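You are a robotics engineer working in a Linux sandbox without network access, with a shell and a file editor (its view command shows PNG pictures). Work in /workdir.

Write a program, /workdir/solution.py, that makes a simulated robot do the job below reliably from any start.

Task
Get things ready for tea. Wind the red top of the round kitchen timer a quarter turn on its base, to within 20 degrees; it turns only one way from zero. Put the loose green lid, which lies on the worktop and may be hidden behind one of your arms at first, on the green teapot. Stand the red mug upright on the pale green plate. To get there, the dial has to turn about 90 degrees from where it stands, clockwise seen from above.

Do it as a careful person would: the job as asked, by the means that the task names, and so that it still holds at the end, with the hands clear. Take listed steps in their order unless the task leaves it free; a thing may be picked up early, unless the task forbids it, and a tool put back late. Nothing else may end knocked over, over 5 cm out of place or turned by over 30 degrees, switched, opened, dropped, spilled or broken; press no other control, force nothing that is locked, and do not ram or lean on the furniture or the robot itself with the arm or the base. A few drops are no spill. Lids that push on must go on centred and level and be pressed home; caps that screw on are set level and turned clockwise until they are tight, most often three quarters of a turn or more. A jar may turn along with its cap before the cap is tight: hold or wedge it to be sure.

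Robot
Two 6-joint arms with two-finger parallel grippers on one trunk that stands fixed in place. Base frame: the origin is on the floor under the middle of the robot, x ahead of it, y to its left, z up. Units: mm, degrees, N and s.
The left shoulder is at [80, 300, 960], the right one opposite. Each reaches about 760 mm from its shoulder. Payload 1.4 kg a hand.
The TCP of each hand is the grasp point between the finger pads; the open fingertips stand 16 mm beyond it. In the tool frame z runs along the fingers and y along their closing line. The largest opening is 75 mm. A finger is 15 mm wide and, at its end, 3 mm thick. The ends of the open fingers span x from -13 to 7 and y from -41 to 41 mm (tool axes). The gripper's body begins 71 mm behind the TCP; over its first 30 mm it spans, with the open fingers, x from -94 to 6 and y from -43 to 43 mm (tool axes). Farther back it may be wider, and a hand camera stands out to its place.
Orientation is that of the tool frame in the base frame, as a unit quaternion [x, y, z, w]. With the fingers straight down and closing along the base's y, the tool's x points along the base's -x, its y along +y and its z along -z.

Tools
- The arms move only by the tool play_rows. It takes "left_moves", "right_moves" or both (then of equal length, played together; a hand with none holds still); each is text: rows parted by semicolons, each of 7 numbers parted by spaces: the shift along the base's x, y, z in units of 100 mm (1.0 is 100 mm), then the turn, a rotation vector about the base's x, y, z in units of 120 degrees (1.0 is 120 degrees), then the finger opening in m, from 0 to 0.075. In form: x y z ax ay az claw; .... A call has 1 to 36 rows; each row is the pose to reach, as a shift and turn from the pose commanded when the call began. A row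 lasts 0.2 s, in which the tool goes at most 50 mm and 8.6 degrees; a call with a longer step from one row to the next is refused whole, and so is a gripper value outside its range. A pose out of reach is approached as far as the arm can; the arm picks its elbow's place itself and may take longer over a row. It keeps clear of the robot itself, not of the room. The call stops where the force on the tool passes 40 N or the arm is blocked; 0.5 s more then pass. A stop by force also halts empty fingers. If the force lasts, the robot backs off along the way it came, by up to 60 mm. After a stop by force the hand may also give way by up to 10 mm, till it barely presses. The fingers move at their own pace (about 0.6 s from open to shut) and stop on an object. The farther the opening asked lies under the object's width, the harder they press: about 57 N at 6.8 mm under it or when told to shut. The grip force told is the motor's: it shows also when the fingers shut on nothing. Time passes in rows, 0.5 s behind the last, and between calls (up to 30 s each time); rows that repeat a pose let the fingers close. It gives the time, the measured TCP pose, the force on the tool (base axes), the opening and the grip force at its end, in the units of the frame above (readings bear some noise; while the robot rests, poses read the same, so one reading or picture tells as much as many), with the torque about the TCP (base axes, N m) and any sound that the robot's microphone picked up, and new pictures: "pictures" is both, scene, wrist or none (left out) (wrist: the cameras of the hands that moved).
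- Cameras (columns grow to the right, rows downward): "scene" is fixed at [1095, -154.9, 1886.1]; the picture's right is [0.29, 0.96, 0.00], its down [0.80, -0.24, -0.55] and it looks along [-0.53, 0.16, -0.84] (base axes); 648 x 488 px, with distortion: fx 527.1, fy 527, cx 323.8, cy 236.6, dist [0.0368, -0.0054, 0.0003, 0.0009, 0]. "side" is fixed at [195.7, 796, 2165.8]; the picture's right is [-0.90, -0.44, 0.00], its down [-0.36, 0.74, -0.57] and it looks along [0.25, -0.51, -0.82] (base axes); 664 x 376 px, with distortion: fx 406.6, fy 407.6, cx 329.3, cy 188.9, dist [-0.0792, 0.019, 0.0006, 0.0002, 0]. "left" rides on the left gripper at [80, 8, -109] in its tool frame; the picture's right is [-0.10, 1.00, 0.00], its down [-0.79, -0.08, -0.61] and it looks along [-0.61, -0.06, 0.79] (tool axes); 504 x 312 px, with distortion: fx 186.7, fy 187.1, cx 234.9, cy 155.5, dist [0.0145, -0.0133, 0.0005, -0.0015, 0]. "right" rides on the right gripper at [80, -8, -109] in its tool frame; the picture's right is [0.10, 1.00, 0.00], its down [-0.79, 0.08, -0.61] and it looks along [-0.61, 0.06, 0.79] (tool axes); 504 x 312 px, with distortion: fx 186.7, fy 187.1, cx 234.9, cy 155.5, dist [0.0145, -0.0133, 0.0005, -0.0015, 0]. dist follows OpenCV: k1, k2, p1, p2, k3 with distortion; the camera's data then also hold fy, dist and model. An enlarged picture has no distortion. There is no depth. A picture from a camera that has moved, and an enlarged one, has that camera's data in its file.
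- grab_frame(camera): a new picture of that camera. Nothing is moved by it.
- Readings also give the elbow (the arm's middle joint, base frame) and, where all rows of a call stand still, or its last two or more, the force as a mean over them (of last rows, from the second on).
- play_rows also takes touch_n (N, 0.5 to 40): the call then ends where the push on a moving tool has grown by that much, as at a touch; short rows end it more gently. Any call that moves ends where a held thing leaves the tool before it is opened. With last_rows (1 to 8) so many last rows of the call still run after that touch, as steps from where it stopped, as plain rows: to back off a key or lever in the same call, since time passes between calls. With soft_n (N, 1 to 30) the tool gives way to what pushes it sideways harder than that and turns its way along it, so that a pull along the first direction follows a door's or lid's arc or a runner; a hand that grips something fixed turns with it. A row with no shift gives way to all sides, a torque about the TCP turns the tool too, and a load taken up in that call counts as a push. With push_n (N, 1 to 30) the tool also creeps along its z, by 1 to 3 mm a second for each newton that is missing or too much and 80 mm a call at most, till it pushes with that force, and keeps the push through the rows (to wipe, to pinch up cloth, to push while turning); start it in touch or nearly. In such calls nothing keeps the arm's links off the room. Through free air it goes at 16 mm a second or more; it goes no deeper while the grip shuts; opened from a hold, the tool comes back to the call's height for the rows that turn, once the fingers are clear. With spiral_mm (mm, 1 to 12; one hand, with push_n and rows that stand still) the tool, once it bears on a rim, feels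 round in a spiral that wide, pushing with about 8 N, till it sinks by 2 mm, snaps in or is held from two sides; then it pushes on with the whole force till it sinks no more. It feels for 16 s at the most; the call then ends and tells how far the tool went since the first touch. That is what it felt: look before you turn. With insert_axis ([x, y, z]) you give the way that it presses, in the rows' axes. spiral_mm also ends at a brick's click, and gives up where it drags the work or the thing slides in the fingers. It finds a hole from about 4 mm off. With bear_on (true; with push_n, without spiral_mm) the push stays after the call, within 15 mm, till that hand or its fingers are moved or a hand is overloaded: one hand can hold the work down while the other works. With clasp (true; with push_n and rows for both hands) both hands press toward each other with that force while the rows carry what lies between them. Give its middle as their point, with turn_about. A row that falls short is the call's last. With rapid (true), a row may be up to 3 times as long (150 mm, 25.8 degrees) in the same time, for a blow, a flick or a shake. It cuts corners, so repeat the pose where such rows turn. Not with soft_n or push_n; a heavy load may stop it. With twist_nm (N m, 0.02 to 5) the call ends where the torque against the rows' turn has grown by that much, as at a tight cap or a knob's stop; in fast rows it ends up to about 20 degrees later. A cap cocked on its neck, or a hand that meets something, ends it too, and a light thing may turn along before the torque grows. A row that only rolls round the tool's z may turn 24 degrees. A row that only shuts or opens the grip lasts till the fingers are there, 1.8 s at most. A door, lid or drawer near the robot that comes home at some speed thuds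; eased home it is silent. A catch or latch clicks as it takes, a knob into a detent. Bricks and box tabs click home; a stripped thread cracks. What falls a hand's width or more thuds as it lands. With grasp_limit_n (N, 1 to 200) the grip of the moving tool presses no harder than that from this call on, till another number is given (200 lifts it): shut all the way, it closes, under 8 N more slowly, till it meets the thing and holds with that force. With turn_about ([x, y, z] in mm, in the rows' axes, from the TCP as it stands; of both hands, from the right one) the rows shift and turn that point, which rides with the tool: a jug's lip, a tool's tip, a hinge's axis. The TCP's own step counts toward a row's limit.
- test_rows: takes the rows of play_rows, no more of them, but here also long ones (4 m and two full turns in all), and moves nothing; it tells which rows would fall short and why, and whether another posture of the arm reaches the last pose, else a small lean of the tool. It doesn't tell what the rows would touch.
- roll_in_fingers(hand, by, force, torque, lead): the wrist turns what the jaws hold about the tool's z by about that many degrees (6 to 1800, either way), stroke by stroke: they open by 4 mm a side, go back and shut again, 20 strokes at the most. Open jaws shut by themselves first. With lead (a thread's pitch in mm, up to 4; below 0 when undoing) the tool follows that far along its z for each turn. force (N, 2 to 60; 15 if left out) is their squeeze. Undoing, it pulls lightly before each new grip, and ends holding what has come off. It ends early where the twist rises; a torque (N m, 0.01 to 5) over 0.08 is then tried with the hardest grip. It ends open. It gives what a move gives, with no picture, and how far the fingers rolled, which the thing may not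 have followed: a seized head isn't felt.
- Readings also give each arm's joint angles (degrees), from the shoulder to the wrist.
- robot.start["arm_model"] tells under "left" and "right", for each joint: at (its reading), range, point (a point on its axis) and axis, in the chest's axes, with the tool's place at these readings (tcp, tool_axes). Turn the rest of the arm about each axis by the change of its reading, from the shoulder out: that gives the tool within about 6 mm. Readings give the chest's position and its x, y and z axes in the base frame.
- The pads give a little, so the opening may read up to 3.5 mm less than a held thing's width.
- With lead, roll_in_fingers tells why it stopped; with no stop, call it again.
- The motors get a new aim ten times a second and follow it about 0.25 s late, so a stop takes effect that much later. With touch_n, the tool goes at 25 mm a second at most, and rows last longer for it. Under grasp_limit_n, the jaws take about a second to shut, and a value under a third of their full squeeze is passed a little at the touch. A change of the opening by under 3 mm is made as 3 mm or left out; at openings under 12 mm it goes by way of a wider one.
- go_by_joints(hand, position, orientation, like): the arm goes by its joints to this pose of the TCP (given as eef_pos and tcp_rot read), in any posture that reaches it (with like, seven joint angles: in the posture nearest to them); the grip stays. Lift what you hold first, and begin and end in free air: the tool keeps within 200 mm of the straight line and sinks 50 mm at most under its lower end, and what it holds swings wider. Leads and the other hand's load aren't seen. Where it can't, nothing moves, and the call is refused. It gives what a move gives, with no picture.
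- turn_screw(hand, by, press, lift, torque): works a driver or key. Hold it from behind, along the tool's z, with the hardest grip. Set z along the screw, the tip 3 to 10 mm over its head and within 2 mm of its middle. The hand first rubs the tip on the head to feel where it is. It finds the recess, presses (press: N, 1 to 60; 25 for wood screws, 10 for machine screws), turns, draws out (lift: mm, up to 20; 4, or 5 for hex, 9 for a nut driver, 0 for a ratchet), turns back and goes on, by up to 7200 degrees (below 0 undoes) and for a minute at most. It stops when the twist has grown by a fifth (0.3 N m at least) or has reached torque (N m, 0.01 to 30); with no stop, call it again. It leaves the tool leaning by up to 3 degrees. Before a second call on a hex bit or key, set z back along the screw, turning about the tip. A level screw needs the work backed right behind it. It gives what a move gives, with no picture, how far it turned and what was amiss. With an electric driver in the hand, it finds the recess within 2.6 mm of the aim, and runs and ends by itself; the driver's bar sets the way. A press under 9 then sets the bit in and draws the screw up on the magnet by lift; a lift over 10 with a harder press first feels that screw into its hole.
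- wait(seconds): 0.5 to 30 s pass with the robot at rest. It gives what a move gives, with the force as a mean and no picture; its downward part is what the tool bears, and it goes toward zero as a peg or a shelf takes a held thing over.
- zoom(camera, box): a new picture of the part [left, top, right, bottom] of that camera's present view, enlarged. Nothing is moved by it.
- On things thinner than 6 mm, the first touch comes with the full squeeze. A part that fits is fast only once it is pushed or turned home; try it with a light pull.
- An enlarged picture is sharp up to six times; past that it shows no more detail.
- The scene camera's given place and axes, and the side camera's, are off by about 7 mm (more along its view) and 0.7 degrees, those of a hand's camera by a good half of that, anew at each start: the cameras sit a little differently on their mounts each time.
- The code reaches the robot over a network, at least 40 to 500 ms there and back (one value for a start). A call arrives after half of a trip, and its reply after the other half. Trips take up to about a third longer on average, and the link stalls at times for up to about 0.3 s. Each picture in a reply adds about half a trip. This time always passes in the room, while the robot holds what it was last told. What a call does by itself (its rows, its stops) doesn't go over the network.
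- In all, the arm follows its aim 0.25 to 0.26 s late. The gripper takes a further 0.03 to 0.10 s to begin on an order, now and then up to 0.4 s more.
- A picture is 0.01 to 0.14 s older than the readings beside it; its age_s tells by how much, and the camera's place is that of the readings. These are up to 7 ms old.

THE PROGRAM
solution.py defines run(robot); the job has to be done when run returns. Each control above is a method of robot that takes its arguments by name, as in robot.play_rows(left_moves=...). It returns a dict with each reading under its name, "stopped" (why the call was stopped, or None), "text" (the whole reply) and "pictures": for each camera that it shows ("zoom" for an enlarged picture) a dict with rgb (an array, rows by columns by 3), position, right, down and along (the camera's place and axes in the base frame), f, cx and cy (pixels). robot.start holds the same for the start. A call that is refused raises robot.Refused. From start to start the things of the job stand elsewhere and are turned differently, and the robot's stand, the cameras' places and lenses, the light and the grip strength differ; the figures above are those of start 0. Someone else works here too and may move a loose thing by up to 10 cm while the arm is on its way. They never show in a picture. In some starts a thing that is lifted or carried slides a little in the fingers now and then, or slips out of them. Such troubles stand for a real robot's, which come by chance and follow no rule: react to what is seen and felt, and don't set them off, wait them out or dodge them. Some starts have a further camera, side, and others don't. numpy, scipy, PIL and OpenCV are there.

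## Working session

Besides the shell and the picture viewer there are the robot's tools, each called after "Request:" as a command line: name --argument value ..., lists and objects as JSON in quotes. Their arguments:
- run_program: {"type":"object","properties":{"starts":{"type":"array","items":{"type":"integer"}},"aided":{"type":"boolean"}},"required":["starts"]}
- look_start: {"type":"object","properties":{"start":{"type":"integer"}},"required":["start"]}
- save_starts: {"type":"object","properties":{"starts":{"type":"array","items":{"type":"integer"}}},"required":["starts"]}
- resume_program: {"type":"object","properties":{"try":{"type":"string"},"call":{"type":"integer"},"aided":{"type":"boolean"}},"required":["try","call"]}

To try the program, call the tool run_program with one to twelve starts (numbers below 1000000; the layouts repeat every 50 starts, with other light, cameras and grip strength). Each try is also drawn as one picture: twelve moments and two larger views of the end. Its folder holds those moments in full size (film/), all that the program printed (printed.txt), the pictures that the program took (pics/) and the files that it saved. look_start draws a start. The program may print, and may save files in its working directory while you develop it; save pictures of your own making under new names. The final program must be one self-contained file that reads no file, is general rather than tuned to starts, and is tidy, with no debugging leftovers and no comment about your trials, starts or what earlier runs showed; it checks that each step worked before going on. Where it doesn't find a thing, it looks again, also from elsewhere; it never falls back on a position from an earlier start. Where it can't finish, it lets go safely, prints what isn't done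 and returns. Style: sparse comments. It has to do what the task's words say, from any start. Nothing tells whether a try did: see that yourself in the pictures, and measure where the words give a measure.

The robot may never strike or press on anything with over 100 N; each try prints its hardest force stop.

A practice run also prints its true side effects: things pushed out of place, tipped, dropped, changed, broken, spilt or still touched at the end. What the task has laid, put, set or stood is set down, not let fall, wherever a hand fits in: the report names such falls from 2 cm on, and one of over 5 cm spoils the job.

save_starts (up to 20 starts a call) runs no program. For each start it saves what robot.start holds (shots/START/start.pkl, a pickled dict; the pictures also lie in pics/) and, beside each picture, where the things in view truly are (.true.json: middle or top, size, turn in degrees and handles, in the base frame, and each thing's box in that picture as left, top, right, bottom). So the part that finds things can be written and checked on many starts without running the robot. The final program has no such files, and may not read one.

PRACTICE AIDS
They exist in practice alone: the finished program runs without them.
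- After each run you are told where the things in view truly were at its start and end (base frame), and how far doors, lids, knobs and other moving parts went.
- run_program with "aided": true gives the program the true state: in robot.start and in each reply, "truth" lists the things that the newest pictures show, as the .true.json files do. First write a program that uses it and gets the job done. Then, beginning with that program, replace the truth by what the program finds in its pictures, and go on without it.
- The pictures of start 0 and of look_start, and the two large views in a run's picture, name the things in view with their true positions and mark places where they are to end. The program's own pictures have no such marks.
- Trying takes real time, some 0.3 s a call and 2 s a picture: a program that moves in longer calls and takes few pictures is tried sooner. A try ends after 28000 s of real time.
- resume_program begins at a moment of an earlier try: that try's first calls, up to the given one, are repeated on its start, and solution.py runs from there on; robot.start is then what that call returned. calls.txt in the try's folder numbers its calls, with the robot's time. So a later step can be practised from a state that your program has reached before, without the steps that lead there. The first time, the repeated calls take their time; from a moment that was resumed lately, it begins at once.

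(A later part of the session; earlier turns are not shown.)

```bash
cd /workdir && cat src/a_head.py src/b_shapes.py src/c_vision.py
```

```text
"""Get things ready for tea: wind the timer, put the lid on the teapot, stand the mug on the plate.

The fixed cameras find the things. Each hand then measures them against its own fingertips by
fitting their outlines, since the arms' readings are off by some millimetres and degrees.
Units are mm, degrees and N. A thing's place is the middle of its underside.
"""
import itertools
from collections import namedtuple

import cv2
import numpy as np
from numpy.lib.stride_tricks import sliding_window_view
from scipy.ndimage import gaussian_filter1d, maximum_filter1d
from scipy.spatial.transform import Rotation

UP = np.array([0.0, 0.0, 1.0])
UPRIGHT = np.eye(3)
WORKTOP = 900.0
COARSE, FINE = 44, 140  # points on an outline


class Trouble(Exception):
    """A step went wrong: the hands withdraw and it is tried afresh."""


class Outdated(Trouble):
    """What has been seen has overtaken the plan: the step is planned again."""


def unit(v):
    return v / np.linalg.norm(v, axis=-1, keepdims=True)


def heading(deg):
    a = np.radians(deg)
    return np.stack([np.cos(a), np.sin(a), np.zeros_like(a)], -1)


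def bearing(v):
    return np.degrees(np.arctan2(v[..., 1], v[..., 0]))


def wrap(deg):
    return (deg + 180.0) % 360.0 - 180.0


def turn(rotvec_deg):
    return Rotation.from_rotvec(np.radians(rotvec_deg)).as_matrix()


def turn_of(matrix):
    return np.degrees(Rotation.from_matrix(matrix).as_rotvec())


def tilt_of(rot):
    return np.degrees(np.arccos(np.clip(rot[2, 2], -1, 1)))


def flat(v):
    return np.linalg.norm(np.asarray(v)[..., :2], axis=-1)


def ramp(x, lo, hi):
    return np.clip((x - lo) / (hi - lo), 0.0, 1.0)


def ease(steps):
    """Shares of a way of so many full steps, with shorter ones at both ends."""
    count = int(np.ceil(steps + 1.5))
    speed = np.minimum(np.minimum(np.arange(count) + 1.0, (count - np.arange(count)) * 0.8 - 0.3), 2.0)
    return (np.cumsum(speed) / speed.sum())[:, None]


def ring(r, z, n=72):
    return r * heading(np.arange(n) * 360.0 / n) + z * UP


def along_path(points, px, step):
    """Evenly spaced points along a path in the picture, and the normals to its right."""
    edge = np.diff(px, axis=0)
    length = np.r_[0, np.cumsum(np.linalg.norm(edge, axis=1) + 1e-9)]
    at = np.arange(min(step, length[-1]) / 2, length[-1], step)
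    k = np.searchsorted(length, at) - 1
    share = ((at - length[k]) / (length[k + 1] - length[k]))[:, None]
    return points[k] + share * (points[k + 1] - points[k]), unit(edge[k] + 1e-9)[:, ::-1] * [1, -1]


class Shape:
    """A round thing. Its convex parts, mouth, handle and any foot to be kept in view are given as (radius, height).

    A picture has to take in a share of its outline (shown), and to bear out enough of that to within blur mm.
    """

    def __init__(self, colour, enough, profiles, mouth=None, handle=(), foot=None, blur=0.6, shown=0.5):
        self.colour, self.enough, self.blur, self.shown = colour, enough, blur, shown
        self.mouth, self.handle = mouth, np.array(handle, float)
        self.parts = [np.vstack([ring(r, z) for r, z in profile]) for profile in profiles]
        self.points = np.vstack(self.parts or [ring(*mouth)])
        self.framed = np.vstack([self.points, ring(*foot)]) if foot else self.points
        self.radius, self.middle = flat(self.points).max(), UP * (self.points[:, 2].min() + self.points[:, 2].max()) / 2

    def outline(self, view, pos, rot, count=FINE):
        """Points of the thing that lie on its edges, and the outward directions in the picture."""
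        def project(points):
            return view.project(points @ rot.T + pos)

        paths = []
        for part in self.parts:
            order = cv2.convexHull(project(part).astype(np.float32), returnPoints=False)[:, 0]
            paths.append(part[np.r_[order, order[0]]])
        shadows = [project(hull).astype(np.float32) for hull in paths]
        eye = rot.T @ (view.eye - pos)
        if not paths or self.mouth and eye[2] > self.mouth[1] + 0.12 * flat(eye):
            r, z = self.mouth
            reach = 180 if self.colour == "green" and eye[2] > z + flat(eye) else 80
            paths.append(r * heading(bearing(eye) + np.linspace(-reach, reach, 60)) + z * UP)
        length = sum(np.linalg.norm(np.diff(project(path), axis=0), axis=1).sum() for path in paths)
        found = []
        for k, path in enumerate(paths):
            points, normals = along_path(path, project(path), np.clip(length, 0.5 * count, 1100) / count)
            keep = np.ones(len(points), bool)
            for other in shadows[:k] + shadows[k + 1:] if k < len(shadows) else ():
                keep &= [cv2.pointPolygonTest(other, tuple(u), True) < -view.scale(pos) for u in project(points)]
            found.append((points[keep], normals[keep]))
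        return np.vstack([p for p, _ in found]), np.vstack([n for _, n in found])

    def in_mouth(self, eye, points):
        if not self.mouth:
            return np.zeros(len(points), bool)
        share = (self.mouth[1] - eye[2]) / (points[:, 2] - eye[2] + 1e-9)
        return (share > 0) & (flat(eye + share[:, None] * (points - eye)) < self.mouth[0])


class TimerTop(Shape):
    """The red cap and the two edges of the white label. At a grazing angle the glossy top shows no clear edge."""

    def outline(self, view, pos, rot, count=FINE):
        points, normals = super().outline(view, pos, rot, count)
        eye = rot.T @ (view.eye - pos)
        keep = (points[:, 2] > 50.8) & (points[:, 2] < (58.0 if eye[2] < 61.0 + 0.25 * flat(eye) else np.inf))
        found, near = [(points[keep], normals[keep])], heading(bearing(eye) + np.linspace(70, -70, 40))
        edges = [31.0 * near + 50.5 * UP] + [31.0 * near[::-1] + 36.1 * UP] * bool(count == FINE and view.scale(pos) > 3.3)
        found += [along_path(edge, view.project(edge @ rot.T + pos), 180.0 * view.scale(pos) / count) for edge in edges]
        return np.vstack([p for p, _ in found]), np.vstack([n for _, n in found])


class Fingers:
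    """The open fingers' edges as the hand's camera sees them, in the tool frame."""
    colour, radius, blur, shown, middle, mouth, in_mouth = "dark", 20.0, 0.6, 0.5, np.zeros(3), None, Shape.in_mouth
    edge = np.array([(-30.7, 37.5, -21.5), (-5.1, 37.5, 13.7), (7.1, 37.5, 13.7), (7.7, 40, 13.7), (7.4, 45.1, -12.7),
                     (7.4, 53.3, -32.1)])

    def outline(self, view, pos, rot, count=FINE):
        paths = [self.edge, self.edge[::-1] * [1, -1, 1]]
        step = 200.0 * view.scale(pos) / count
        found = [along_path(path, view.project(path @ rot.T + pos), step) for path in paths]
        return np.vstack([p for p, _ in found]), np.vstack([n for _, n in found])


LID_TOP = [[(43, 9), (43, 10.5), (41.3, 11.4), (33.7, 15.5), (22.3, 20.4), (8, 22.7)], [(5.1, 22), (4.8, 31)],
           [(5.2, 30.3), (8.8, 33.4), (9.6, 36.2), (8.2, 40), (5.1, 40)]]
SHAPES = {
    "pot": Shape("green", 0.42, [[(45, 1), (52.3, 9), (62, 27), (68, 50), (68.8, 65), (67.4, 82), (62.4, 98),
                                  (55.4, 108), (43, 115)], [(42.4, 115), (42.4, 118), (40.4, 119)]], (39.2, 117.2),
                 [(76, 94), (90, 96), (108, 88), (118, 68), (110, 50), (92, 34), (76, 25),
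                  (-80, 45), (-95, 55), (-102, 65), (-107, 75), (-112, 85), (-117, 95), (-124, 108)], blur=1.5),
    "mug": Shape("red", 0.5, [[(33.1, 0), (37.5, 3.3), (39.1, 93.4), (36.9, 95)]], (37.7, 95.2),
                 [(46, 77), (55, 80), (66, 72), (71, 64), (72, 56), (71, 47), (68, 38), (56, 22), (46, 16)]),
    "plate": Shape("pale", 0.5, [[(99, 20), (100, 19)]], blur=1.5, shown=0.25),
    "lid": Shape("green", 0.55, LID_TOP),
    "timer": TimerTop("red", 0.55, [[(30.85, 50.4), (30.6, 52), (27.9, 57.6), (23.5, 59.5), (19.5, 61.5)]], foot=(31, 22)),
}
POT_MOUTH = Shape("green", 0.7, [], SHAPES["pot"].mouth)
LIFTED_LID = Shape("green", 0.55, LID_TOP + [[(35.5, 0), (37, 9)]])


class View:
    """A picture with its camera, which may be set right by a turn and a shift."""

    def __init__(self, pic, shift=0.0, rot=UPRIGHT):
        self.rgb = np.asarray(pic["rgb"], np.float32)
        self.eye = rot @ np.asarray(pic["position"], float) + shift
        self.axes = np.array([pic["right"], pic["down"], pic["along"]], float) @ rot.T
        self.f = np.array([pic["f"], pic.get("fy", pic["f"])], float)
        self.centre = np.array([pic["cx"], pic["cy"]], float)
        self.dist = np.asarray(pic.get("dist", np.zeros(5)), float)
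        self.size = np.array(self.rgb.shape[1::-1])
        self.clear = np.ones(self.rgb.shape[:2], np.uint8)
        log = np.log(cv2.GaussianBlur(self.rgb, (0, 0), 0.8) + 12.0)
        self.tones = np.dstack([log[..., 0] - log[..., 1], log[..., 2] - log[..., 1], 0.5 * log.mean(2)])

    def project(self, points):
        d = (points - self.eye) @ self.axes.T
        depth = np.maximum(d[..., 2], 1.0)
        x, y = np.clip(d[..., 0] / depth, -2, 2), np.clip(d[..., 1] / depth, -2, 2)
        k1, k2, p1, p2, k3 = self.dist
        r2 = x * x + y * y
        k = 1 + r2 * (k1 + r2 * (k2 + r2 * k3))
        xy = [x * k + 2 * p1 * x * y + p2 * (r2 + 2 * x * x), y * k + p1 * (r2 + 2 * y * y) + 2 * p2 * x * y]
        return np.stack(xy, -1) * self.f + self.centre

    def scale(self, point):
        return self.f[0] / max((point - self.eye) @ self.axes[2], 1.0)

    def hide(self, points, margin):
        """Leave out what lies behind these points' hull, and margin mm around it."""
        hull = cv2.convexHull(np.round(self.project(points)).astype(np.int32))
        cv2.fillConvexPoly(self.clear, hull, 0)
        cv2.polylines(self.clear, [hull], True, 0, int(np.clip(2 * margin * self.scale(points.mean(0)), 1, 100)))

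    def holds(self, px):
        at = np.clip(px, 0, self.size - 1).astype(int)
        return np.all((px >= 1) & (px <= self.size - 2), -1) & (self.clear[at[..., 1], at[..., 0]] > 0)

    def sample(self, px, image=None):
        image, px = self.tones if image is None else image, px.astype(np.float32)
        return cv2.remap(image, px[..., 0], px[..., 1], cv2.INTER_LINEAR, borderMode=cv2.BORDER_REPLICATE)


def likeness(tones, colour):
    red, blue, light = tones[..., 0], tones[..., 1], tones[..., 2]
    if colour == "red":
        return ramp(red + 0.8 * blue, 0.08, 0.3)
    if colour == "green":
        return ramp(-red - 0.35 * blue, 0.08, 0.22)
    if colour == "pale":
        return np.minimum(ramp(-red - 0.7 * blue, 0.08, 0.17), ramp(-red, -0.1, 0.0)) * ramp(light, 2.1, 2.3)
    return ramp(-light, -2.35, -2.05)


def beyond(inner, outer, colour):
    """Whether the outer tones lie off the thing: of another colour, or in a dark hollow of a green one."""
    hollow = ramp(inner[..., 2] - outer[..., 2], 0.2, 0.4) if colour == "green" else 0.0
    return np.maximum(1.0 - likeness(outer, colour), hollow)


def edges(view, px, normals, span, colour):
    """Offset and strength of the best edge within span pixels along each normal."""
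    step = max(span / 12.0, 0.5)
    reach, width = int(np.ceil(span / step)), max(int(round(max(span / 4.0, 1.5) / step)), 2)
    offsets = np.arange(-reach - 2 * width, reach + 2 * width + 1) * step
    line = view.sample(px[:, None] + normals[:, None] * offsets[:, None])
    total = np.concatenate([np.zeros_like(line[:, :1]), np.cumsum(line, 1)], 1)
    i = np.arange(2 * reach + 1) + 2 * width
    inner, outer = (total[:, i] - total[:, i - width]) / width, (total[:, i + width + 1] - total[:, i + 1]) / width
    deep = (total[:, i] - total[:, i - 2 * width]) / (2 * width)
    far = (total[:, i + 2 * width + 1] - total[:, i + width + 1]) / width
    gate = (0.25 + 0.75 * likeness(deep, colour)) * (0.4 + 0.6 * beyond(deep, far, colour))
    strength = np.linalg.norm(inner - outer, axis=2) * gate
    score = strength * (1.0 - 0.4 * (offsets[i] / span) ** 2)
    best = score.argmax(1)
    close = offsets[i][best, None] + np.linspace(-1, 1, 9) * max(2.5, 1.5 * step)
    rgb = view.sample(px[:, None] + normals[:, None] * close[..., None], view.rgb)
    slope = np.maximum((np.diff(rgb, axis=1) * (rgb[:, -1:] - rgb[:, :1])).sum(2), 1e-3) ** 2
    return (slope * (close[:, 1:] + close[:, :-1])).sum(1) / (2 * slope.sum(1)), strength[np.arange(len(px)), best]


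class Fit:
    def __init__(self, pos, rot, support=0.0):
        self.pos, self.rot, self.support, self.score = pos, rot, support, 0.0

    def worth(self):
        return self.support * (0.3 + self.score)


def fit_outline(view, shape, pos, rot, slack, spans=(6, 4, 3, 2, 1.5, 1.5)):
    """Move the thing onto its edges. slack: how far x, y, z (mm) and the two tilts (deg) may be off."""
    middle, change = pos + rot @ shape.middle, np.zeros(5)
    prior = np.diag(1.0 / np.square(slack))

    def pose(v):
        tilted = turn([v[3], v[4], 0.0]) @ rot
        return middle + v[:3] - tilted @ shape.middle, tilted

    def place(points, v):
        p, r = pose(v)
        return points @ r.T + p

    for span_mm in spans:
        points, normals = shape.outline(view, *pose(change))
        px = view.project(place(points, change))
        seen = view.holds(px)
        if seen.sum() < 12:
            return Fit(pos, rot)
        scale = view.scale(middle + change[:3])
        span = max(span_mm * scale, 2.5 * shape.blur * scale, 2.5)
        found, strength = edges(view, px[seen], normals[seen], span, shape.colour)
        jac = np.stack([((view.project(place(points, change + 0.1 * e)) - px) * normals).sum(1)[seen] / 0.1
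                        for e in np.eye(5)], 1)
        step, noise = np.zeros(5), max(0.5 * span, 1.2 * scale)
        for tolerance in (1.0, 0.6, 0.4, 0.3):
            miss = found - jac @ step
            weight = ramp(strength, 0.02, 0.12) / (1 + (miss / (tolerance * span)) ** 2) ** 2 / noise ** 2
            info = (jac.T * weight) @ jac + prior
            step = np.linalg.solve(info, jac.T @ (weight * found) - prior @ change)
        change += step
    good = (np.abs(found - jac @ step) < max(shape.blur * scale, 1.2)) & (strength > 0.04)
    return Fit(*pose(change), good.sum() / max(seen.sum(), shape.shown * len(seen)))


def scan(view, shape, places, rot=UPRIGHT):
    """How well the thing's colour ends at its outline, for each of some neighbouring places."""
    here = places.mean(0)
    points, normals = shape.outline(view, here, rot, COARSE)
    out = normals @ view.axes[:2] @ rot
    near, far = max(0.05 * shape.radius, 1.2 / view.scale(here)), max(0.22 * shape.radius, 2.5 / view.scale(here))
    solid = ~shape.in_mouth(rot.T @ (view.eye - here), points - far * out)
    total = count = 0.0
    for width in (near, far):
        inner, outer = (view.project(places[:, None] + (points + s * width * out)[solid] @ rot.T) for s in (-1, 1))
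        seen = view.holds(inner) & view.holds(outer)
        inner, outer = view.sample(inner), view.sample(outer)
        total = total + (likeness(inner, shape.colour) * beyond(inner, outer, shape.colour) * seen).sum(1)
        count = count + seen.sum(1)
    return total / np.maximum(count, 1.6 * shape.shown * solid.sum())


def likely_places(view, shape, low, high):
    """Up to three places on the worktop between two corners where the thing may stand, with their scores."""
    step, places, scores = max(5.0, shape.radius / 9), [], []
    xs, ys = (np.array_split(np.arange(a, b, step), np.ceil((b - a) / 130)) for a, b in zip(low, high))
    for x, y in itertools.product(xs, ys):
        tile = np.stack(np.meshgrid(x, y, [WORKTOP]), -1).reshape(-1, 3)
        tile = tile[view.holds(view.project(tile + shape.middle))]
        if len(tile):
            places.append(tile)
            scores.append(scan(view, shape, tile))
    if not places:
        return []
    places, scores, peaks = np.vstack(places), np.concatenate(scores), []
    while len(peaks) < 3 and scores.max() > 0.2:
        peaks.append((places[scores.argmax()], scores.max()))
        scores = np.where(flat(places - peaks[-1][0]) < shape.radius, 0.0, scores)
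    return peaks


def places_round(view, pos, aside, up, deep):
    """A grid of places about pos: across the view, up and down, and along the view."""
    ahead, step = unit((pos - view.eye) * [1, 1, 0]), 3.0 if aside < 60 else 5.0
    ranges = [np.arange(-int(r / s), int(r / s) + 1) * s for r, s in ((aside, step), (up, step), (deep, 2 * step))]
    return pos + np.stack(np.meshgrid(*ranges), -1).reshape(-1, 3) @ np.array([np.cross(UP, ahead), UP, ahead])


def locate(view, shape, pos, rot, window, tilt):
    """The best fit within a window (aside, up, deep, mm) about pos, tilted by some tilt degrees at most.

    A fit close to the expected pose is preferred.
    """
    best = fit_outline(view, shape, pos, rot, [4, 4, 4, tilt / 2, tilt / 2], (3.5, 2.5, 2, 1.5, 1.5))
    best.score = scan(view, shape, best.pos[None], best.rot)[0]
    if best.support > 0.85:
        return best
    places = places_round(view, pos, *window)
    score, to_beat = scan(view, shape, places, rot), 1.2 * best.worth()
    for _ in range(3):
        k = score.argmax()
        if score[k] < 0.12 or best.support > 0.85:
            break
        fit = fit_outline(view, shape, places[k], rot, [15, 15, 15, tilt, tilt],
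                          np.r_[0.16 * shape.radius, 0.12 * shape.radius, 0.08 * shape.radius, 3, 2, 1.5, 1.5])
        fit.score = scan(view, shape, fit.pos[None], fit.rot)[0]
        if fit.worth() > to_beat:
            best, to_beat = fit, fit.worth()
        score = np.where(np.linalg.norm(places - places[k], axis=1) < 12, 0.0, score)
    return best


def read_handle(view, shape, fit):
    """For every fifth degree of bearing, how much the picture speaks for the handle pointing there."""
    line = shape.handle[:, :1] * heading(np.arange(0.0, 360, 5))[:, None] + shape.handle[:, 1:] * UP
    px = view.project(line @ fit.rot.T + fit.pos)
    body = cv2.convexHull(view.project(shape.points @ fit.rot.T + fit.pos).astype(np.float32))
    off = np.array([[cv2.pointPolygonTest(body, tuple(u), True) for u in row] for row in px]) < -2 * view.scale(fit.pos)
    return ((likeness(view.sample(px), shape.colour) - 0.4) * (off & view.holds(px))).mean(1)


def unroll(view, fit, heights):
    """The timer's side at these heights and every degree of bearing, and how well each degree shows."""
    out = heading(np.arange(360.0))
    points = (31.0 * out + heights[:, None, None] * UP) @ fit.rot.T + fit.pos
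    px = view.project(points)
    facing = (unit((view.eye - points[0]) * [1, 1, 0]) * out).sum(1)
    return view.sample(px), ramp(facing, 0.25, 0.6) * view.holds(px).all(0)


def printed_scale():
    """The numbers and long ticks on the dial, by height and degree. The 30 is lost in the label's seam."""
    scale = np.zeros((20, 360), np.float32)
    scale[15:, ::30] = 0.7
    for minutes in (0, 10, 20, 40, 50):
        ink = cv2.putText(np.zeros((100, 200), np.uint8), str(minutes), (10, 80), cv2.FONT_HERSHEY_SIMPLEX, 2.5, 255, 7)
        x, y, w, h = cv2.boundingRect(ink)
        half = 4 * len(str(minutes))
        number = cv2.resize(ink[y:y + h, x:x + w], (2 * half - 1, 12), interpolation=cv2.INTER_AREA)
        scale[2:14, 6 * minutes + np.arange(1 - half, half)] = number / 255
    return scale


def read_dial(view, fit):
    """For each bearing, how well the picture agrees with the dial's zero pointing there."""
    def smooth(band):
        return cv2.GaussianBlur(np.tile(band, 3), (0, 0), 1.0)[:, 360:720]

    tones, shows = unroll(view, fit, 50.2 - 0.5 * np.arange(20))
    light = tones[..., 2]
    paper = cv2.medianBlur(np.tile(cv2.dilate(np.percentile(light, 80, axis=0)[None].astype(np.float32), np.ones((1, 7))), 3), 5)
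    ink = smooth(np.maximum(paper[:, 360:720] - light, 0.0))[2:]
    ink -= (ink * shows).sum(1, keepdims=True) / (shows.sum() + 1e-6)
    scale = smooth(printed_scale())[2:]
    scales = np.stack([np.roll(scale, k, 1) for k in range(360)])
    scales -= (scales * shows).sum(2, keepdims=True) / (shows.sum() + 1e-6)
    spread = np.sqrt((scales ** 2 * shows).sum((1, 2)) * (ink ** 2 * shows).sum())
    return (scales * ink * shows).sum((1, 2)) / (spread + 1e-6)


def read_mark(view, fit):
    """For each bearing, how much a thin red line stands out on the base."""
    tones, shows = unroll(view, fit, np.linspace(24.0, 30.0, 7))
    red = np.median(tones[..., 0] + 0.5 * tones[..., 1], axis=0)
    beside = np.maximum(np.roll(red, 6), np.roll(red, -6))
    return (red - beside) * (shows > 0.3)


class Camera:
    def __init__(self, robot, name):
        self.robot, self.name, self.first = robot, name, robot.start["pictures"][name]

    def view(self, pic):
        return View(pic)

    def whole(self):
        return self.view(self.robot.grab_frame(camera=self.name)["pictures"][self.name])

    def close_up(self, points, margin):
        """An enlarged view of these points and margin mm around them."""
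        lens = self.view(self.first)
        px, margin = lens.project(points), margin * lens.scale(points.mean(0))
        low = np.clip(px.min(0) - margin, 0, lens.size - 40)
        high = np.clip(px.max(0) + margin, low + 40, lens.size)
        return self.view(self.robot.zoom(camera=self.name, box=[int(v) for v in (*low, *high)])["pictures"]["zoom"])


class HandCamera(Camera):
    """Its views are placed by the hand's true pose, and leave out the fingers."""

    def __init__(self, arm):
        super().__init__(arm.robot, arm.side)
        self.arm, self.first_reading, self.mount = arm, arm.reading, np.zeros(3)

    def view(self, pic, fingers=False):
        (read_pos, read_rot), (pos, rot) = self.first_reading if pic is self.first else self.arm.reading, self.arm.pose()
        view = View(pic, pos + rot @ (self.mount - read_rot.T @ read_pos), rot @ read_rot.T)
        finger = np.vstack([Fingers.edge, [(5, 65, -57), (-90, 37.5, -68)]]) + [0, (self.arm.width - OPEN) / 2, 0]
        for side in () if fingers else (1, -1):
            view.hide(finger * [1, side, 1] @ rot.T + pos, 2.5)
        return view

    def lens(self):
        """The camera's place and axes in the tool frame."""
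        view, (pos, rot) = self.view(self.first), self.arm.pose()
        return (view.eye - pos) @ rot, view.axes @ rot

    def calibrate(self):
        """Find from the open fingers how the camera sits on its mount."""
        pic = self.robot.zoom(camera=self.name, box=[150, 110, 325, 215])["pictures"]["zoom"]
        pos, rot = self.arm.pose()
        fit = locate(self.view(pic, fingers=True), Fingers(), pos, rot, (9, 9, 12), 0.01)
        if fit.support > 0.75:
            self.mount += (pos - fit.pos) @ rot
        return fit.support > 0.75
```

```bash
cd /workdir && cat src/d_arm.py src/e_plan.py
```

```text
JOINTS = [0, 1, 3, 4, 5, 6]
STIFFNESS = np.radians([80.0, 80.0, 80.0, 10.0, 10.0, 10.0])  # N m per degree
FRICTION_LAG = np.array([0.15, 0.7, 0.5, 0.45, 0.27, 0.2])
# A fading to and fro of the joints that hardly moves the tool and leaves them in the middle of their friction.
WIGGLE = np.outer([3.0, -2.6, 2.2, -1.9, 1.6, -1.3, 1.05, -0.8, 0.55, 0.0], [0.15, 0.7, -1.2, 0.55, 0.25, 0.25])
SKEWED = [0, 3, 4, 5]  # the joints whose axes serve to tell how the hand is turned from its reading
AS_READ = np.zeros(7)
OPEN = 75.0


def paced(rows, durations):
    """The rows after the first, drawn out so that each step lasts at least its duration, in rows."""
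    clock = np.r_[0, np.cumsum(np.maximum(durations, 1.0))]
    at = np.linspace(0, clock[-1], int(np.ceil(clock[-1] - 0.1)) + 1)[1:]
    return np.stack([np.interp(at, clock, column) for column in rows.T], 1)


def hand_rot(yaw, pitch):
    """Fingers toward yaw, raised by pitch from straight down, closing on a level line."""
    yaw, pitch = np.broadcast_arrays(np.asarray(yaw, float), np.asarray(pitch, float))
    return turn(yaw[..., None] * UP) @ turn(pitch[..., None] * [0, -1, 0]) @ np.diag([-1.0, 1.0, -1.0])


def hand_points(opening, tips=True):
    """Points on the fingers, the body and the camera, in the tool frame."""
    half = opening / 2
    tip = [(7, half + 3, 16), (-13, half + 3, 16), (6, half + 9, -8), (-35, half + 6, -8)]
    finger = [(6, half + 18, -32), (-58, half + 8, -32), (5, half + 27, -57), (-90, half + 10, -68)]
    body = [(x, y, z) for x in (8, -44, -94) for y in (15, 43) for z in (-72, -101)] + [(-8, 20, -140), (-44, 38, -140)]
    camera = [(x, 22, z) for x in (66, 96) for z in (-94, -128)] + [(30, 15, -105), (50, 15, -110)]
    points = np.array(tip * tips + finger + body + camera, float)
    return np.vstack([points, points * [1, -1, 1]])


class Arm:
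    """One arm, moved by its joint angles.

    Its true pose is the read one with offsets (four turns about the TCP and a shift), learnt from what
    its camera sees. Its aims lead the wanted angles by the friction's lag and the load's give.
    """

    def __init__(self, robot, side):
        self.robot, self.side = robot, side
        model, chest = robot.start["arm_model"][side], np.array(robot.start["chest position"])
        axes = np.array(robot.start["chest axes"]).T
        self.at, self.limits = np.array(model["at"])[JOINTS], np.array(model["range"])[JOINTS]
        self.points = np.array(model["point"])[JOINTS] @ axes.T + chest
        self.axes = unit(np.array(model["axis"])[JOINTS] @ axes.T)
        self.tcp = axes @ model["tcp"] + chest
        self.tool = Rotation.from_matrix(axes @ np.array(model["tool_axes"]).T).as_matrix()
        self.offsets, self.doubt = AS_READ, np.diag(np.square([0.5, 3.0, 1.5, 2.5, 18, 18, 7]))
        self.opening, self.load, self.adrift = OPEN, 0.0, False
        self.read(robot.start)
        self.aim, self.last_look, self.last_place, self.camera = self.q, self.q, None, HandCamera(self)

    def read(self, reply):
        self.reading = (np.array(reply[self.side + "_eef_pos"], float),
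                        Rotation.from_quat(reply[self.side + "_tcp_rot"]).as_matrix())
        self.width, self.clock = reply[self.side + "_gripper_width"], reply["clock"]
        self.q = self.solve(*self.reading, np.array(reply[self.side + "_joint angles"])[JOINTS], AS_READ)[0][0]

    def forward(self, q, offsets=None):
        """Tool positions, orientations and Jacobians (joint by motion) for rows of joint angles."""
        offsets = self.offsets if offsets is None else offsets
        q = np.atleast_2d(q)
        rot, shift, points, axes = np.tile(UPRIGHT, (len(q), 1, 1)), np.zeros(3), [], []
        for j in range(6):
            points.append(rot @ self.points[j] + shift)
            axes.append(rot @ self.axes[j])
            rot = rot @ turn(np.outer(q[:, j] - self.at[j], self.axes[j]))
            shift = points[-1] - rot @ self.points[j]
        pos, points, axes = rot @ self.tcp + shift, np.stack(points, 1), np.stack(axes, 1)
        jac = np.concatenate([np.cross(axes, pos[:, None] - points), axes], 2)
        return pos + offsets[4:], turn(offsets[:4] @ axes[:, SKEWED]) @ rot @ self.tool, jac

    def pose(self):
        pos, rot, _ = self.forward(self.q)
        return pos[0], rot[0]

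    def solve(self, pos, rot, seed=None, offsets=None):
        """Joint angles for rows of poses, and how far each stays from the joints' limits."""
        pos, rot = np.reshape(pos, (-1, 3)), np.reshape(rot, (-1, 3, 3))
        q = np.zeros((max(len(pos), len(rot)), 6)) + ([0.0, 30.0, 90.0, 20.0, 90.0, 0.0] if seed is None else seed)
        if seed is None:
            q[:, 0] = bearing(self.tcp - self.points[0]) + self.at[0] - bearing(pos - self.points[0])
        weights = np.array([1, 1, 1, 200, 200, 200.0])
        for _ in range(20):
            p, r, jac = self.forward(q, offsets)
            error = np.hstack([pos - p, np.radians(turn_of(rot @ r.swapaxes(1, 2)))]) * weights
            if np.abs(error).max() < 0.02:
                break
            jac = jac * weights
            step = np.degrees(np.linalg.solve(jac @ jac.swapaxes(1, 2) + 25 * np.eye(6), jac @ error[..., None]))[..., 0]
            q = q + step * np.minimum(1.0, 25.0 / (np.abs(step).max(1, keepdims=True) + 1e-9))
        return q, np.where(np.abs(error).max(1) < 0.5, self.margin(q), -90.0)

    def margin(self, q):
        return np.minimum(q - self.limits[:, 0], self.limits[:, 1] - q).min(-1)

    def truly(self, q):
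        """The angles that the joints take where these are read, and their margins."""
        return self.solve(*self.forward(q, self.offsets * [1, 1, 1, 1, 0, 0, 1])[:2], q, AS_READ)

    def reach(self, pos, rot):
        """Joint angles for poses, and the degrees they leave to the limits and a stretched elbow."""
        q, margin = self.solve(pos, rot)
        true_q, true_margin = self.truly(q)
        return q, np.min([margin, true_margin, 0.3 * (q[:, 2] - 12.0), 0.3 * (true_q[:, 2] - 12.0)], 0)

    def learn(self, seen, up, place, lean):
        """Set the offsets so that a point seen comes to its place and, to within lean degrees, what is seen as up is up.

        Returns how far sideways the point lies off its place, where that is more than the arm can be wrong by.
        """
        moved = min(np.abs(self.q - self.last_look).max(), 40.0)
        self.doubt += np.diag(np.square([0.1 + 0.012 * moved] * 4 + [1.5 + 0.12 * moved] * 2 + [1.5 + 0.08 * moved]))
        self.doubt[[4, 5], [4, 5]] += self.astray(place) ** 2 - self.doubt[4, 4]
        self.last_look, self.last_place = self.q, place
        (pos,), _, (jac,) = self.forward(self.q)
        axes = jac[SKEWED, 3:]
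        effect = np.block([[np.radians(np.cross(axes, seen - pos)).T, np.eye(3)], [np.cross(axes, up).T[:2], np.zeros((2, 3))]])
        miss = np.r_[place - seen, -np.degrees(up[:2])]
        spread = effect @ self.doubt @ effect.T + np.diag(np.square([0.5, 0.5, 0.5, lean, lean]))
        if flat(miss) > 5 + 2.5 * np.sqrt(spread[:2, :2].trace() / 2):
            return (seen - place) * [1, 1, 0]
        gain = self.doubt @ effect.T @ np.linalg.inv(spread)
        self.offsets = self.offsets + gain @ miss
        self.doubt -= gain @ effect @ self.doubt
        return None

    def unsure(self):
        """By how many degrees the hand may be pitched otherwise than known."""
        return np.sqrt(self.doubt[1, 1])

    def astray(self, place):
        """By how many mm the hand may be off sideways from things near a place. The scene camera's error varies."""
        return np.hypot(np.sqrt(self.doubt[4, 4]), 0.0 if self.last_place is None else 0.03 * flat(place - self.last_place))

    def give(self, q, down, twist=0.0):
        """How far the joints' aims must lead for the tool to press down (N) and twist (N m)."""
        jac = self.forward(q)[2]
        return (-np.reshape(down, (-1, 1)) * jac[..., 2] / 1000 + np.reshape(twist, (-1, 1)) * jac[..., 5]) / STIFFNESS

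    def line(self, pos, rot, step=25.0, part=1.0):
        """Joint rows for a straight move, or the first part of it, that sets out and arrives gently."""
        p, r = self.pose()
        swing = turn_of(rot @ r.T)
        share = part * ease(part * max(np.linalg.norm(pos - p) / step, np.linalg.norm(swing) / 6.0))
        q, margin = self.solve(p + share * (pos - p), turn(share * swing) @ r, self.q)
        if margin.min() < 0:
            raise Outdated("a pose is out of reach")
        return q

    def sweep(self, start, end, step=42.0):
        """Joint rows for a move by the joints."""
        p, r, _ = self.forward(start + np.linspace(0, 1, 9)[:, None] * (end - start))
        shift = np.linalg.norm(np.diff(p, axis=0), axis=1).max()
        swing = np.linalg.norm(turn_of(r[1:] @ r[:-1].swapaxes(1, 2)), axis=1).max()
        return start + ease(8 * max(shift, 6.0 * swing) / step) * (end - start)

    def go(self, pos, rot, step=25.0, part=1.0):
        self.play(self.line(pos, rot, step, part))

    def settle(self, pos, rot, step=25.0):
        """Come to rest right at a pose in free air. A sag that is left is taken as load."""
        for _ in range(3):
            self.play(self.line(pos, rot, step), wiggle=True)
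            miss = pos - self.pose()[0]
            if np.linalg.norm(miss) < 2.2:
                return
            if miss[2] < -10 and not self.load:
                raise Trouble(f"the {self.side} hand has come down on something")
            lift = np.radians(self.give(self.q, -1.0)[0]) @ self.forward(self.q)[2][0, :, 2]
            self.load += 0.7 * miss[2] / lift if self.load else 0.0

    def set_down(self, pos, rot):
        """Lower the load to a pose, then hand its weight over by a straight push that doesn't drag it."""
        path = self.line(pos, rot, step=6.0)
        press = np.r_[np.zeros(len(path)), np.linspace(0, self.load + 2.0, 6)[1:]]
        path = np.vstack([path, np.tile(path[-1], (5, 1))])
        self.play(path, self.give(path, press))

    def rise(self, height, step=15.0):
        """Straight up, and toward the shoulder only as far as the reach demands."""
        pos, rot = self.pose()
        goals = pos + height * UP - np.outer(np.arange(0, 60, 4), heading(bearing(pos - self.points[0])))
        self.go(goals[np.argmax(self.reach(goals, rot)[1] > 0)], rot, step)

    def wait(self):
        self.read(self.robot.wait(seconds=0.5))

    def grip(self, opening, **options):
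        self.opening = opening
        self.send(self.aim, **options)

    def play(self, path, lead=0.0, wiggle=False):
        """Follow rows of joint angles. A nearly straight elbow is moved slowly, or the hand strays from its reading."""
        path = np.vstack([self.q, path])
        stretch = 1 / np.sin(np.radians(np.maximum([path[:, 2], self.truly(path)[0][:, 2]], 15.0) / 2))
        durations = np.abs(np.diff(stretch)).max(0) / 0.09
        lead, path = paced(np.vstack([np.zeros(6), lead + 0 * path[1:]]), durations), paced(path, durations)
        aims = path + FRICTION_LAG * np.clip(np.diff(np.vstack([self.q, path]), axis=0) / 0.1, -1, 1) + lead
        aims = np.vstack([aims, path[-1] + WIGGLE]) if wiggle else aims
        self.send(aims + self.give(aims, -self.load))

    def send(self, aims, **options):
        aims = np.clip(np.vstack([self.aim, aims]), self.limits[:, 0] + 0.5, self.limits[:, 1] - 0.5)
        p, r, _ = self.forward(aims, AS_READ)
        parts = np.ceil(np.maximum(np.linalg.norm(np.diff(p, axis=0), axis=1) / 48.0,
                                   np.linalg.norm(turn_of(r[1:] @ r[:-1].swapaxes(1, 2)), axis=1) / 8.2) + 1e-9)
        aims = np.vstack([np.linspace(a, b, int(n) + 1)[1:] for a, b, n in zip(aims, aims[1:], parts)])
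        for first in range(0, len(aims), 36):
            p, r, _ = self.forward(np.vstack([self.aim, aims[first:first + 36]]), AS_READ)
            rows = np.c_[(p[1:] - p[0]) / 100, turn_of(r[1:] @ r[0].T) / 120, np.full(len(p) - 1, self.opening / 1000)]
            text = ";".join(" ".join(f"{v:.6f}" for v in row) for row in rows)
            reply = self.robot.play_rows(**{self.side + "_moves": text}, **options)
            self.read(reply)
            self.aim = aims[first:first + 36][-1]
            if reply["stopped"] or any("out of reach" in key for key in reply):
                self.aim, self.adrift = self.q, True
                raise Trouble(f"the {self.side} arm stopped: {reply['stopped'] or 'out of reach'}")

    def take_up(self, q):
        """Go to these joint angles by the robot's own means, after which the aim is known exactly."""
        (pos,), (rot,), _ = self.forward(q, AS_READ)
        self.read(self.robot.go_by_joints(hand=self.side, position=pos.tolist(), like=np.insert(q, 2, 0.0).tolist(),
                                          orientation=Rotation.from_matrix(rot).as_quat().tolist()))
        self.aim, self.adrift = q, False


# Upright cylinders that enclose each thing: offset toward its handle, radius and top.
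BULK = {
    "timer": [(0, 32, 62)],
    "lid": [(0, 43, 20), (0, 11, 40)],
    "pot": [(0, 70, 98), (0, 57, 112), (0, 45, 119), (80, 11, 104), (97, 12, 104), (114, 13, 92),
            (-80, 20, 66), (-100, 17, 92), (-119, 14, 121)],
    "mug": [(0, 39, 95), (50, 9, 88), (68, 9, 82)],
    "plate": [(0, 100, 20)],
}
Cargo = namedtuple("Cargo", "base seat play lean opening squeeze widths weight sides pitches best_pitch above lifted bulk")
CARGO = {
    "lid": Cargo(base="pot", seat=109.0, play=5.0, lean=2.8, opening=44.0, squeeze=30, widths=(8, 23), weight=0.8, sides=(0,),
                 pitches=np.r_[12:36:4, 36:67:2].astype(float), best_pitch=44, above=32.0, lifted=LIFTED_LID, bulk=ring(43, 0, 12)),
    "mug": Cargo(base="plate", seat=9.0, play=20.0, lean=6.0, opening=44.0, squeeze=45, widths=(1.5, 14), weight=3.0, sides=(1, -1),
                 pitches=np.arange(15.0, 61, 3), best_pitch=28, above=42.0, lifted=SHAPES["mug"],
                 bulk=np.vstack([ring(39, 0, 12), ring(70, 20, 16)])),
}
LONGEST_STROKE = 55.0
OVER_SEAT = 25.0


class Thing:
    """Where a thing is, and where the scene camera last saw it."""

    def __init__(self, pos):
        self.pos, self.seen, self.handle = pos, pos, np.zeros(72)

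    @property
    def yaw(self):
        return 5.0 * np.argmax(self.handle + 0.5 * (np.roll(self.handle, 1) + np.roll(self.handle, -1)))

    @property
    def on_worktop(self):
        return self.pos[2] == WORKTOP


def obstacles(things, without=None):
    rows = [(0.0, 0.0, 0.0, 0.0)]
    for name, thing in things.items():
        for offset, radius, top in BULK[name] if name != without else ():
            rows.append((*(thing.pos + offset * heading(thing.yaw))[:2], radius, thing.pos[2] + top))
    return np.array(rows)


def placed(pos, rot, points):
    return points @ np.reshape(rot, (-1, 3, 3)).swapaxes(1, 2) + np.reshape(pos, (-1, 1, 3))


def clearance(pos, rot, points, cylinders):
    """The least gap from points that ride with the tool to the cylinders and the worktop, for rows of poses."""
    at = placed(pos, rot, points)
    aside = np.linalg.norm(at[:, :, None, :2] - cylinders[:, :2], axis=-1) - cylinders[:, 2]
    above = at[:, :, None, 2] - cylinders[:, 3]
    gap = np.where((aside > 0) & (above > 0), np.hypot(aside, above), np.maximum(aside, above)).min((1, 2))
    return np.minimum(gap, at[..., 2].min(1) - WORKTOP)


def shortfall(value, wanted, least):
    """A cost that begins where value falls under wanted, and forbids less than least."""
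    return np.where(value < least, np.inf, (np.maximum(wanted - value, 0.0) / (wanted - least)) ** 2)


def grid(*axes):
    return [axis.ravel() for axis in np.meshgrid(*axes, indexing="ij")]


def yaws_at(arm, place, spread):
    return bearing(place - arm.points[0]) + np.arange(spread, -spread - 1, -5.0)


def grip_offset(name, yaw, pitch, side=0):
    """From a thing's foot to the TCP that holds the dial, the lid's knob, or the mug's rim on the given side."""
    if name == "timer":  # the fingertips must stay clear of the base
        return 42.5 * UP + 3.0 * heading(yaw) - hand_rot(yaw, pitch) @ [7.0, 0.0, 15.0]
    if name == "lid":
        return 36.2 * UP - hand_rot(yaw, pitch) @ [-0.5, 0.0, 5.0]
    sin, cos = np.sin(np.radians(pitch))[..., None], np.cos(np.radians(pitch))[..., None]
    depth = np.minimum((22.0 * cos - 7.0) / sin, 13.0)
    ahead = ((depth * sin + 7.0) / cos - 13.5) / 2
    return 35.3 * heading(yaw + 90.0 * side) + (95.0 - depth) * UP + ahead * heading(yaw)


def pose_cost(arm, pos, rot, above, points, cylinders):
    margin = np.minimum(arm.reach(pos, rot)[1], arm.reach(pos + above * UP, rot)[1] + 1)
    return 1.5 * shortfall(margin, 8, 1.0) + 3 * shortfall(clearance(pos, rot, points, cylinders), 24, 4)


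def plan_stroke(arms, things, wanted):
    """Arm, pitch, first yaw and size of the best clockwise stroke on the dial."""
    place, best, pitches = things["timer"].pos, (np.inf, None), np.arange(10.0, 65, 3)
    for arm in arms:
        yaws = yaws_at(arm, place, 90)
        pitch, yaw = grid(pitches, yaws)
        pos, rot = place + grip_offset("timer", yaw, pitch), hand_rot(yaw, pitch)
        q = arm.reach(pos, rot)[0]
        cost = pose_cost(arm, pos, rot, 36.0, hand_points(OPEN), obstacles(things, "timer"))
        cost += shortfall(arm.margin(q + arm.give(q, np.full(len(q), 10.0))), 6, 2) + ((pitch - 46) / 20) ** 2
        for strokes in range(int(np.ceil(wanted / LONGEST_STROKE)), int(wanted / 10) + 2):
            windows = sliding_window_view(cost.reshape(len(pitches), -1), int(np.ceil(wanted / strokes / 5)) + 1, axis=1)
            total = windows.max(2) + 0.3 * windows.mean(2) + 0.5 * strokes
            i, j = np.unravel_index(total.argmin(), total.shape)
            if total[i, j] < best[0]:
                best = (total[i, j], (arm, pitches[i], yaws[j], wanted / strokes))
    if best[1] is None:
        raise Trouble("no hand can get at the timer")
    return best[1]


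def plan_peek(arms, things, side):
    """Arm and joint angles of a pose that shows the timer's base from about this bearing, or None."""
    off, swing, far, dip = grid(np.arange(-50.0, 51, 10), np.arange(-32.0, 33, 16), [150.0, 200, 250], [20.0, 30, 40])
    place, rays = things["timer"].pos + 27 * UP, far[:, None] * (heading(side + off) + np.outer(np.tan(np.radians(dip)), UP))
    free = np.min([clearance(place + share * rays, UPRIGHT, np.zeros((1, 3)), obstacles(things, "timer"))
                   for share in np.linspace(0.1, 0.9, 9)], 0)
    rot, best = hand_rot(side + off + 180 + swing, 75 - dip), (np.inf, None)
    for arm in arms:
        pos = place + rays - rot @ arm.camera.lens()[0]
        q, margin = arm.reach(pos, rot)
        cost = shortfall(clearance(pos, rot, hand_points(arm.opening), obstacles(things)), 55, 35) + shortfall(free, 15, 3)
        cost += shortfall(margin, 14, 2 + 2 * arm.unsure()) + (off / 30) ** 2 + (swing / 40) ** 2 + (far / 300) ** 2
        if cost.min() < best[0]:
            best = (cost.min(), (arm, q[cost.argmin()]))
    return best[1]


def seat_of(name, things):
    return things[CARGO[name].base].pos + CARGO[name].seat * UP


def put_pose(seat, yaw, tip, grasp):
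    """The tool's pose that brings a thing held at grasp (its foot and its up in the tool frame) onto its seat.

    The thing is level, or has its far side raised by tip where the arm reaches no farther.
    """
    foot, up = grasp
    across = unit(np.cross(up, [0.0, 0.0, 1.0]))
    rot = turn(np.multiply.outer(yaw, UP)) @ turn(np.multiply.outer(tip, [0, -1, 0])) @ [np.cross(across, up), across, up]
    return seat + 0.7 * np.multiply.outer(tip, UP) - rot @ foot, rot


def put_costs(arm, things, name, grasp, seat):
    """Yaws for setting a held thing on a seat, and what each costs."""
    yaw, tip = grid(yaws_at(arm, seat, 60), np.arange(0.0, 10, 3))
    cost = pose_cost(arm, *put_pose(seat, yaw, tip, grasp), OVER_SEAT, hand_points(CARGO[name].opening, False),
                     obstacles(things, name))
    return yaw, cost + (wrap(yaw - bearing(seat - arm.points[0])) / 70) ** 2 + tip / 4


def plan_take(arms, things, name):
    """Arm, pitch, yaw and side of the best grasp from which the thing can be set on its seat."""
    thing, cargo, best = things[name], CARGO[name], (np.inf, None)
    for arm, side in itertools.product(arms, cargo.sides):
        pitch, yaw = grid(cargo.pitches, yaws_at(arm, thing.pos, 75))
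        offset, rot = grip_offset(name, yaw, pitch, side), hand_rot(yaw, pitch)
        cost = pose_cost(arm, thing.pos + offset, rot, cargo.above, hand_points(cargo.opening, name == "mug"),
                         obstacles(things, name))
        cost += (wrap(yaw - bearing(thing.pos - arm.points[0])) / 70) ** 2 + ((pitch - cargo.best_pitch) / 14) ** 2
        if name == "mug":
            cost += 2 * shortfall(np.abs(wrap(yaw + 90 * side - thing.yaw)), 100, 50)
        cheapest = [np.where(pitch == p, cost, np.inf).argmin() for p in cargo.pitches]
        for k in sorted(cheapest, key=cost.__getitem__):
            if cost[k] < best[0]:
                grasp = -offset[k] @ rot[k], rot[k][2]
                total = cost[k] + put_costs(arm, things, name, grasp, seat_of(name, things))[1].min()
                if total < best[0]:
                    best = (total, (arm, pitch[k], yaw[k], side))
    if best[1] is None:
        raise Trouble(f"no hand can take the {name} to its place")
    return best[1]


def plan_put(arm, things, name, grasp, seat):
    yaw, cost = put_costs(arm, things, name, grasp, seat)
    if np.isinf(cost.min()):
        raise Trouble(f"the {name} can't be set on its place as it is held")
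    return yaw[cost.argmin()]


def plan_slide(arm, things, foot, radius):
    """The least sideways shift that brings a thing just gripped out from under what overhangs it."""
    (pos, rot), cylinders = arm.pose(), obstacles(things)
    shifts = np.vstack([ring(r, 0, 16) for r in (0, 12, 24, 36, 48, 60)])
    tall = cylinders[cylinders[:, 3] > foot[2] + 30]
    gaps = [np.min(flat((foot + share * shifts)[:, None] - tall[:, :3]) - tall[:, 2] - radius, 1, initial=10.0)
            for share in (0.0, 0.3, 1.0)]
    room = clearance(pos + shifts, rot, hand_points(arm.width, False), cylinders)
    cost = 0.2 * flat(shifts) - gaps[2] + 5 * np.maximum(gaps[0] - gaps[1], 0) + 2 * np.maximum(min(room[0], 12) - room, 0)
    return shifts[np.where(arm.reach(pos + shifts + 6 * UP, rot)[1] > 0, cost, np.inf).argmin()]


def plan_vantage(arm, things, name, pos, rot):
    """Joint angles of a roomy pose that shows a thing, with a free line from there to the given pose."""
    yaw, points, cylinders = bearing(rot[:, 2]), hand_points(arm.opening), obstacles(things)
    up, back, dip = grid(np.arange(0.0, 181, 12), np.arange(0.0, 181, 15), [0, 8, 16, 24])
    ways = [(pos + share * (np.outer(up, UP) - np.outer(back, heading(yaw))),
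             turn(np.outer(share * dip, heading(yaw + 90))) @ rot) for share in (1.0, 0.75, 0.5, 0.3, 0.15, 0.0)]
    gaps = [clearance(p, r, points, cylinders) for p, r in ways]
    q, margin = arm.reach(*ways[0])
    eye, axes = arm.camera.lens()
    rays = (things[name].pos + SHAPES[name].points[::6] - ways[0][0][:, None]) @ ways[0][1] - eye
    at_tips = eye + rays * (14.0 - eye[2]) / np.maximum(rays[..., 2:], 1.0)
    masked = (at_tips[..., 0] < 15) & (np.abs(at_tips[..., 1]) > arm.opening / 2 - 8)
    hidden = np.maximum(ramp(np.abs(rays @ axes[1]) / np.maximum(rays @ axes[2], 1.0), 0.62, 0.9), masked).mean(1)
    astray = arm.astray(things[name].pos)
    cost = (1 + arm.unsure()) * shortfall(margin, 7 + 3.3 * arm.unsure(), 0.5) + 4 * hidden
    cost += 3 * shortfall(gaps[0], 32 + 2.5 * astray, 10 + 1.5 * astray)
    cost += 2 * shortfall(np.min(gaps, 0) - np.minimum(gaps[-1], 20.0), 0, -6)
    cost += (up / 150) ** 2 + (back / 150) ** 2 + (dip / 30) ** 2
    if np.isinf(cost.min()):
        raise Trouble(f"there is no room to look at the {name}")
    return q[cost.argmin()]


def plan_route(arm, goal, points, cylinders, room, step):
    """Joint rows to the goal by the lowest way that keeps so much room."""
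    def raised(q, level):
        steps = np.minimum(q + np.outer(np.arange(35.0), [0, -1, 0, 1, 0, 0]), np.maximum(q, arm.limits[:, 1] - 4))
        high = placed(*arm.forward(steps)[:2], points)[..., 2].min(1) >= level
        return steps[high.argmax() if high.any() else -1]

    for level in np.arange(WORKTOP + 20, WORKTOP + 230, 10):
        way = [arm.q, raised(arm.q, level), raised(goal, level), goal]
        if clearance(*arm.forward(np.linspace(way[1], way[2], 25))[:2], points, cylinders).min() >= room:
            break
    return np.vstack([arm.sweep(a, b, step) for a, b in zip(way, way[1:]) if np.abs(a - b).max() > 0.01] + [goal])
```

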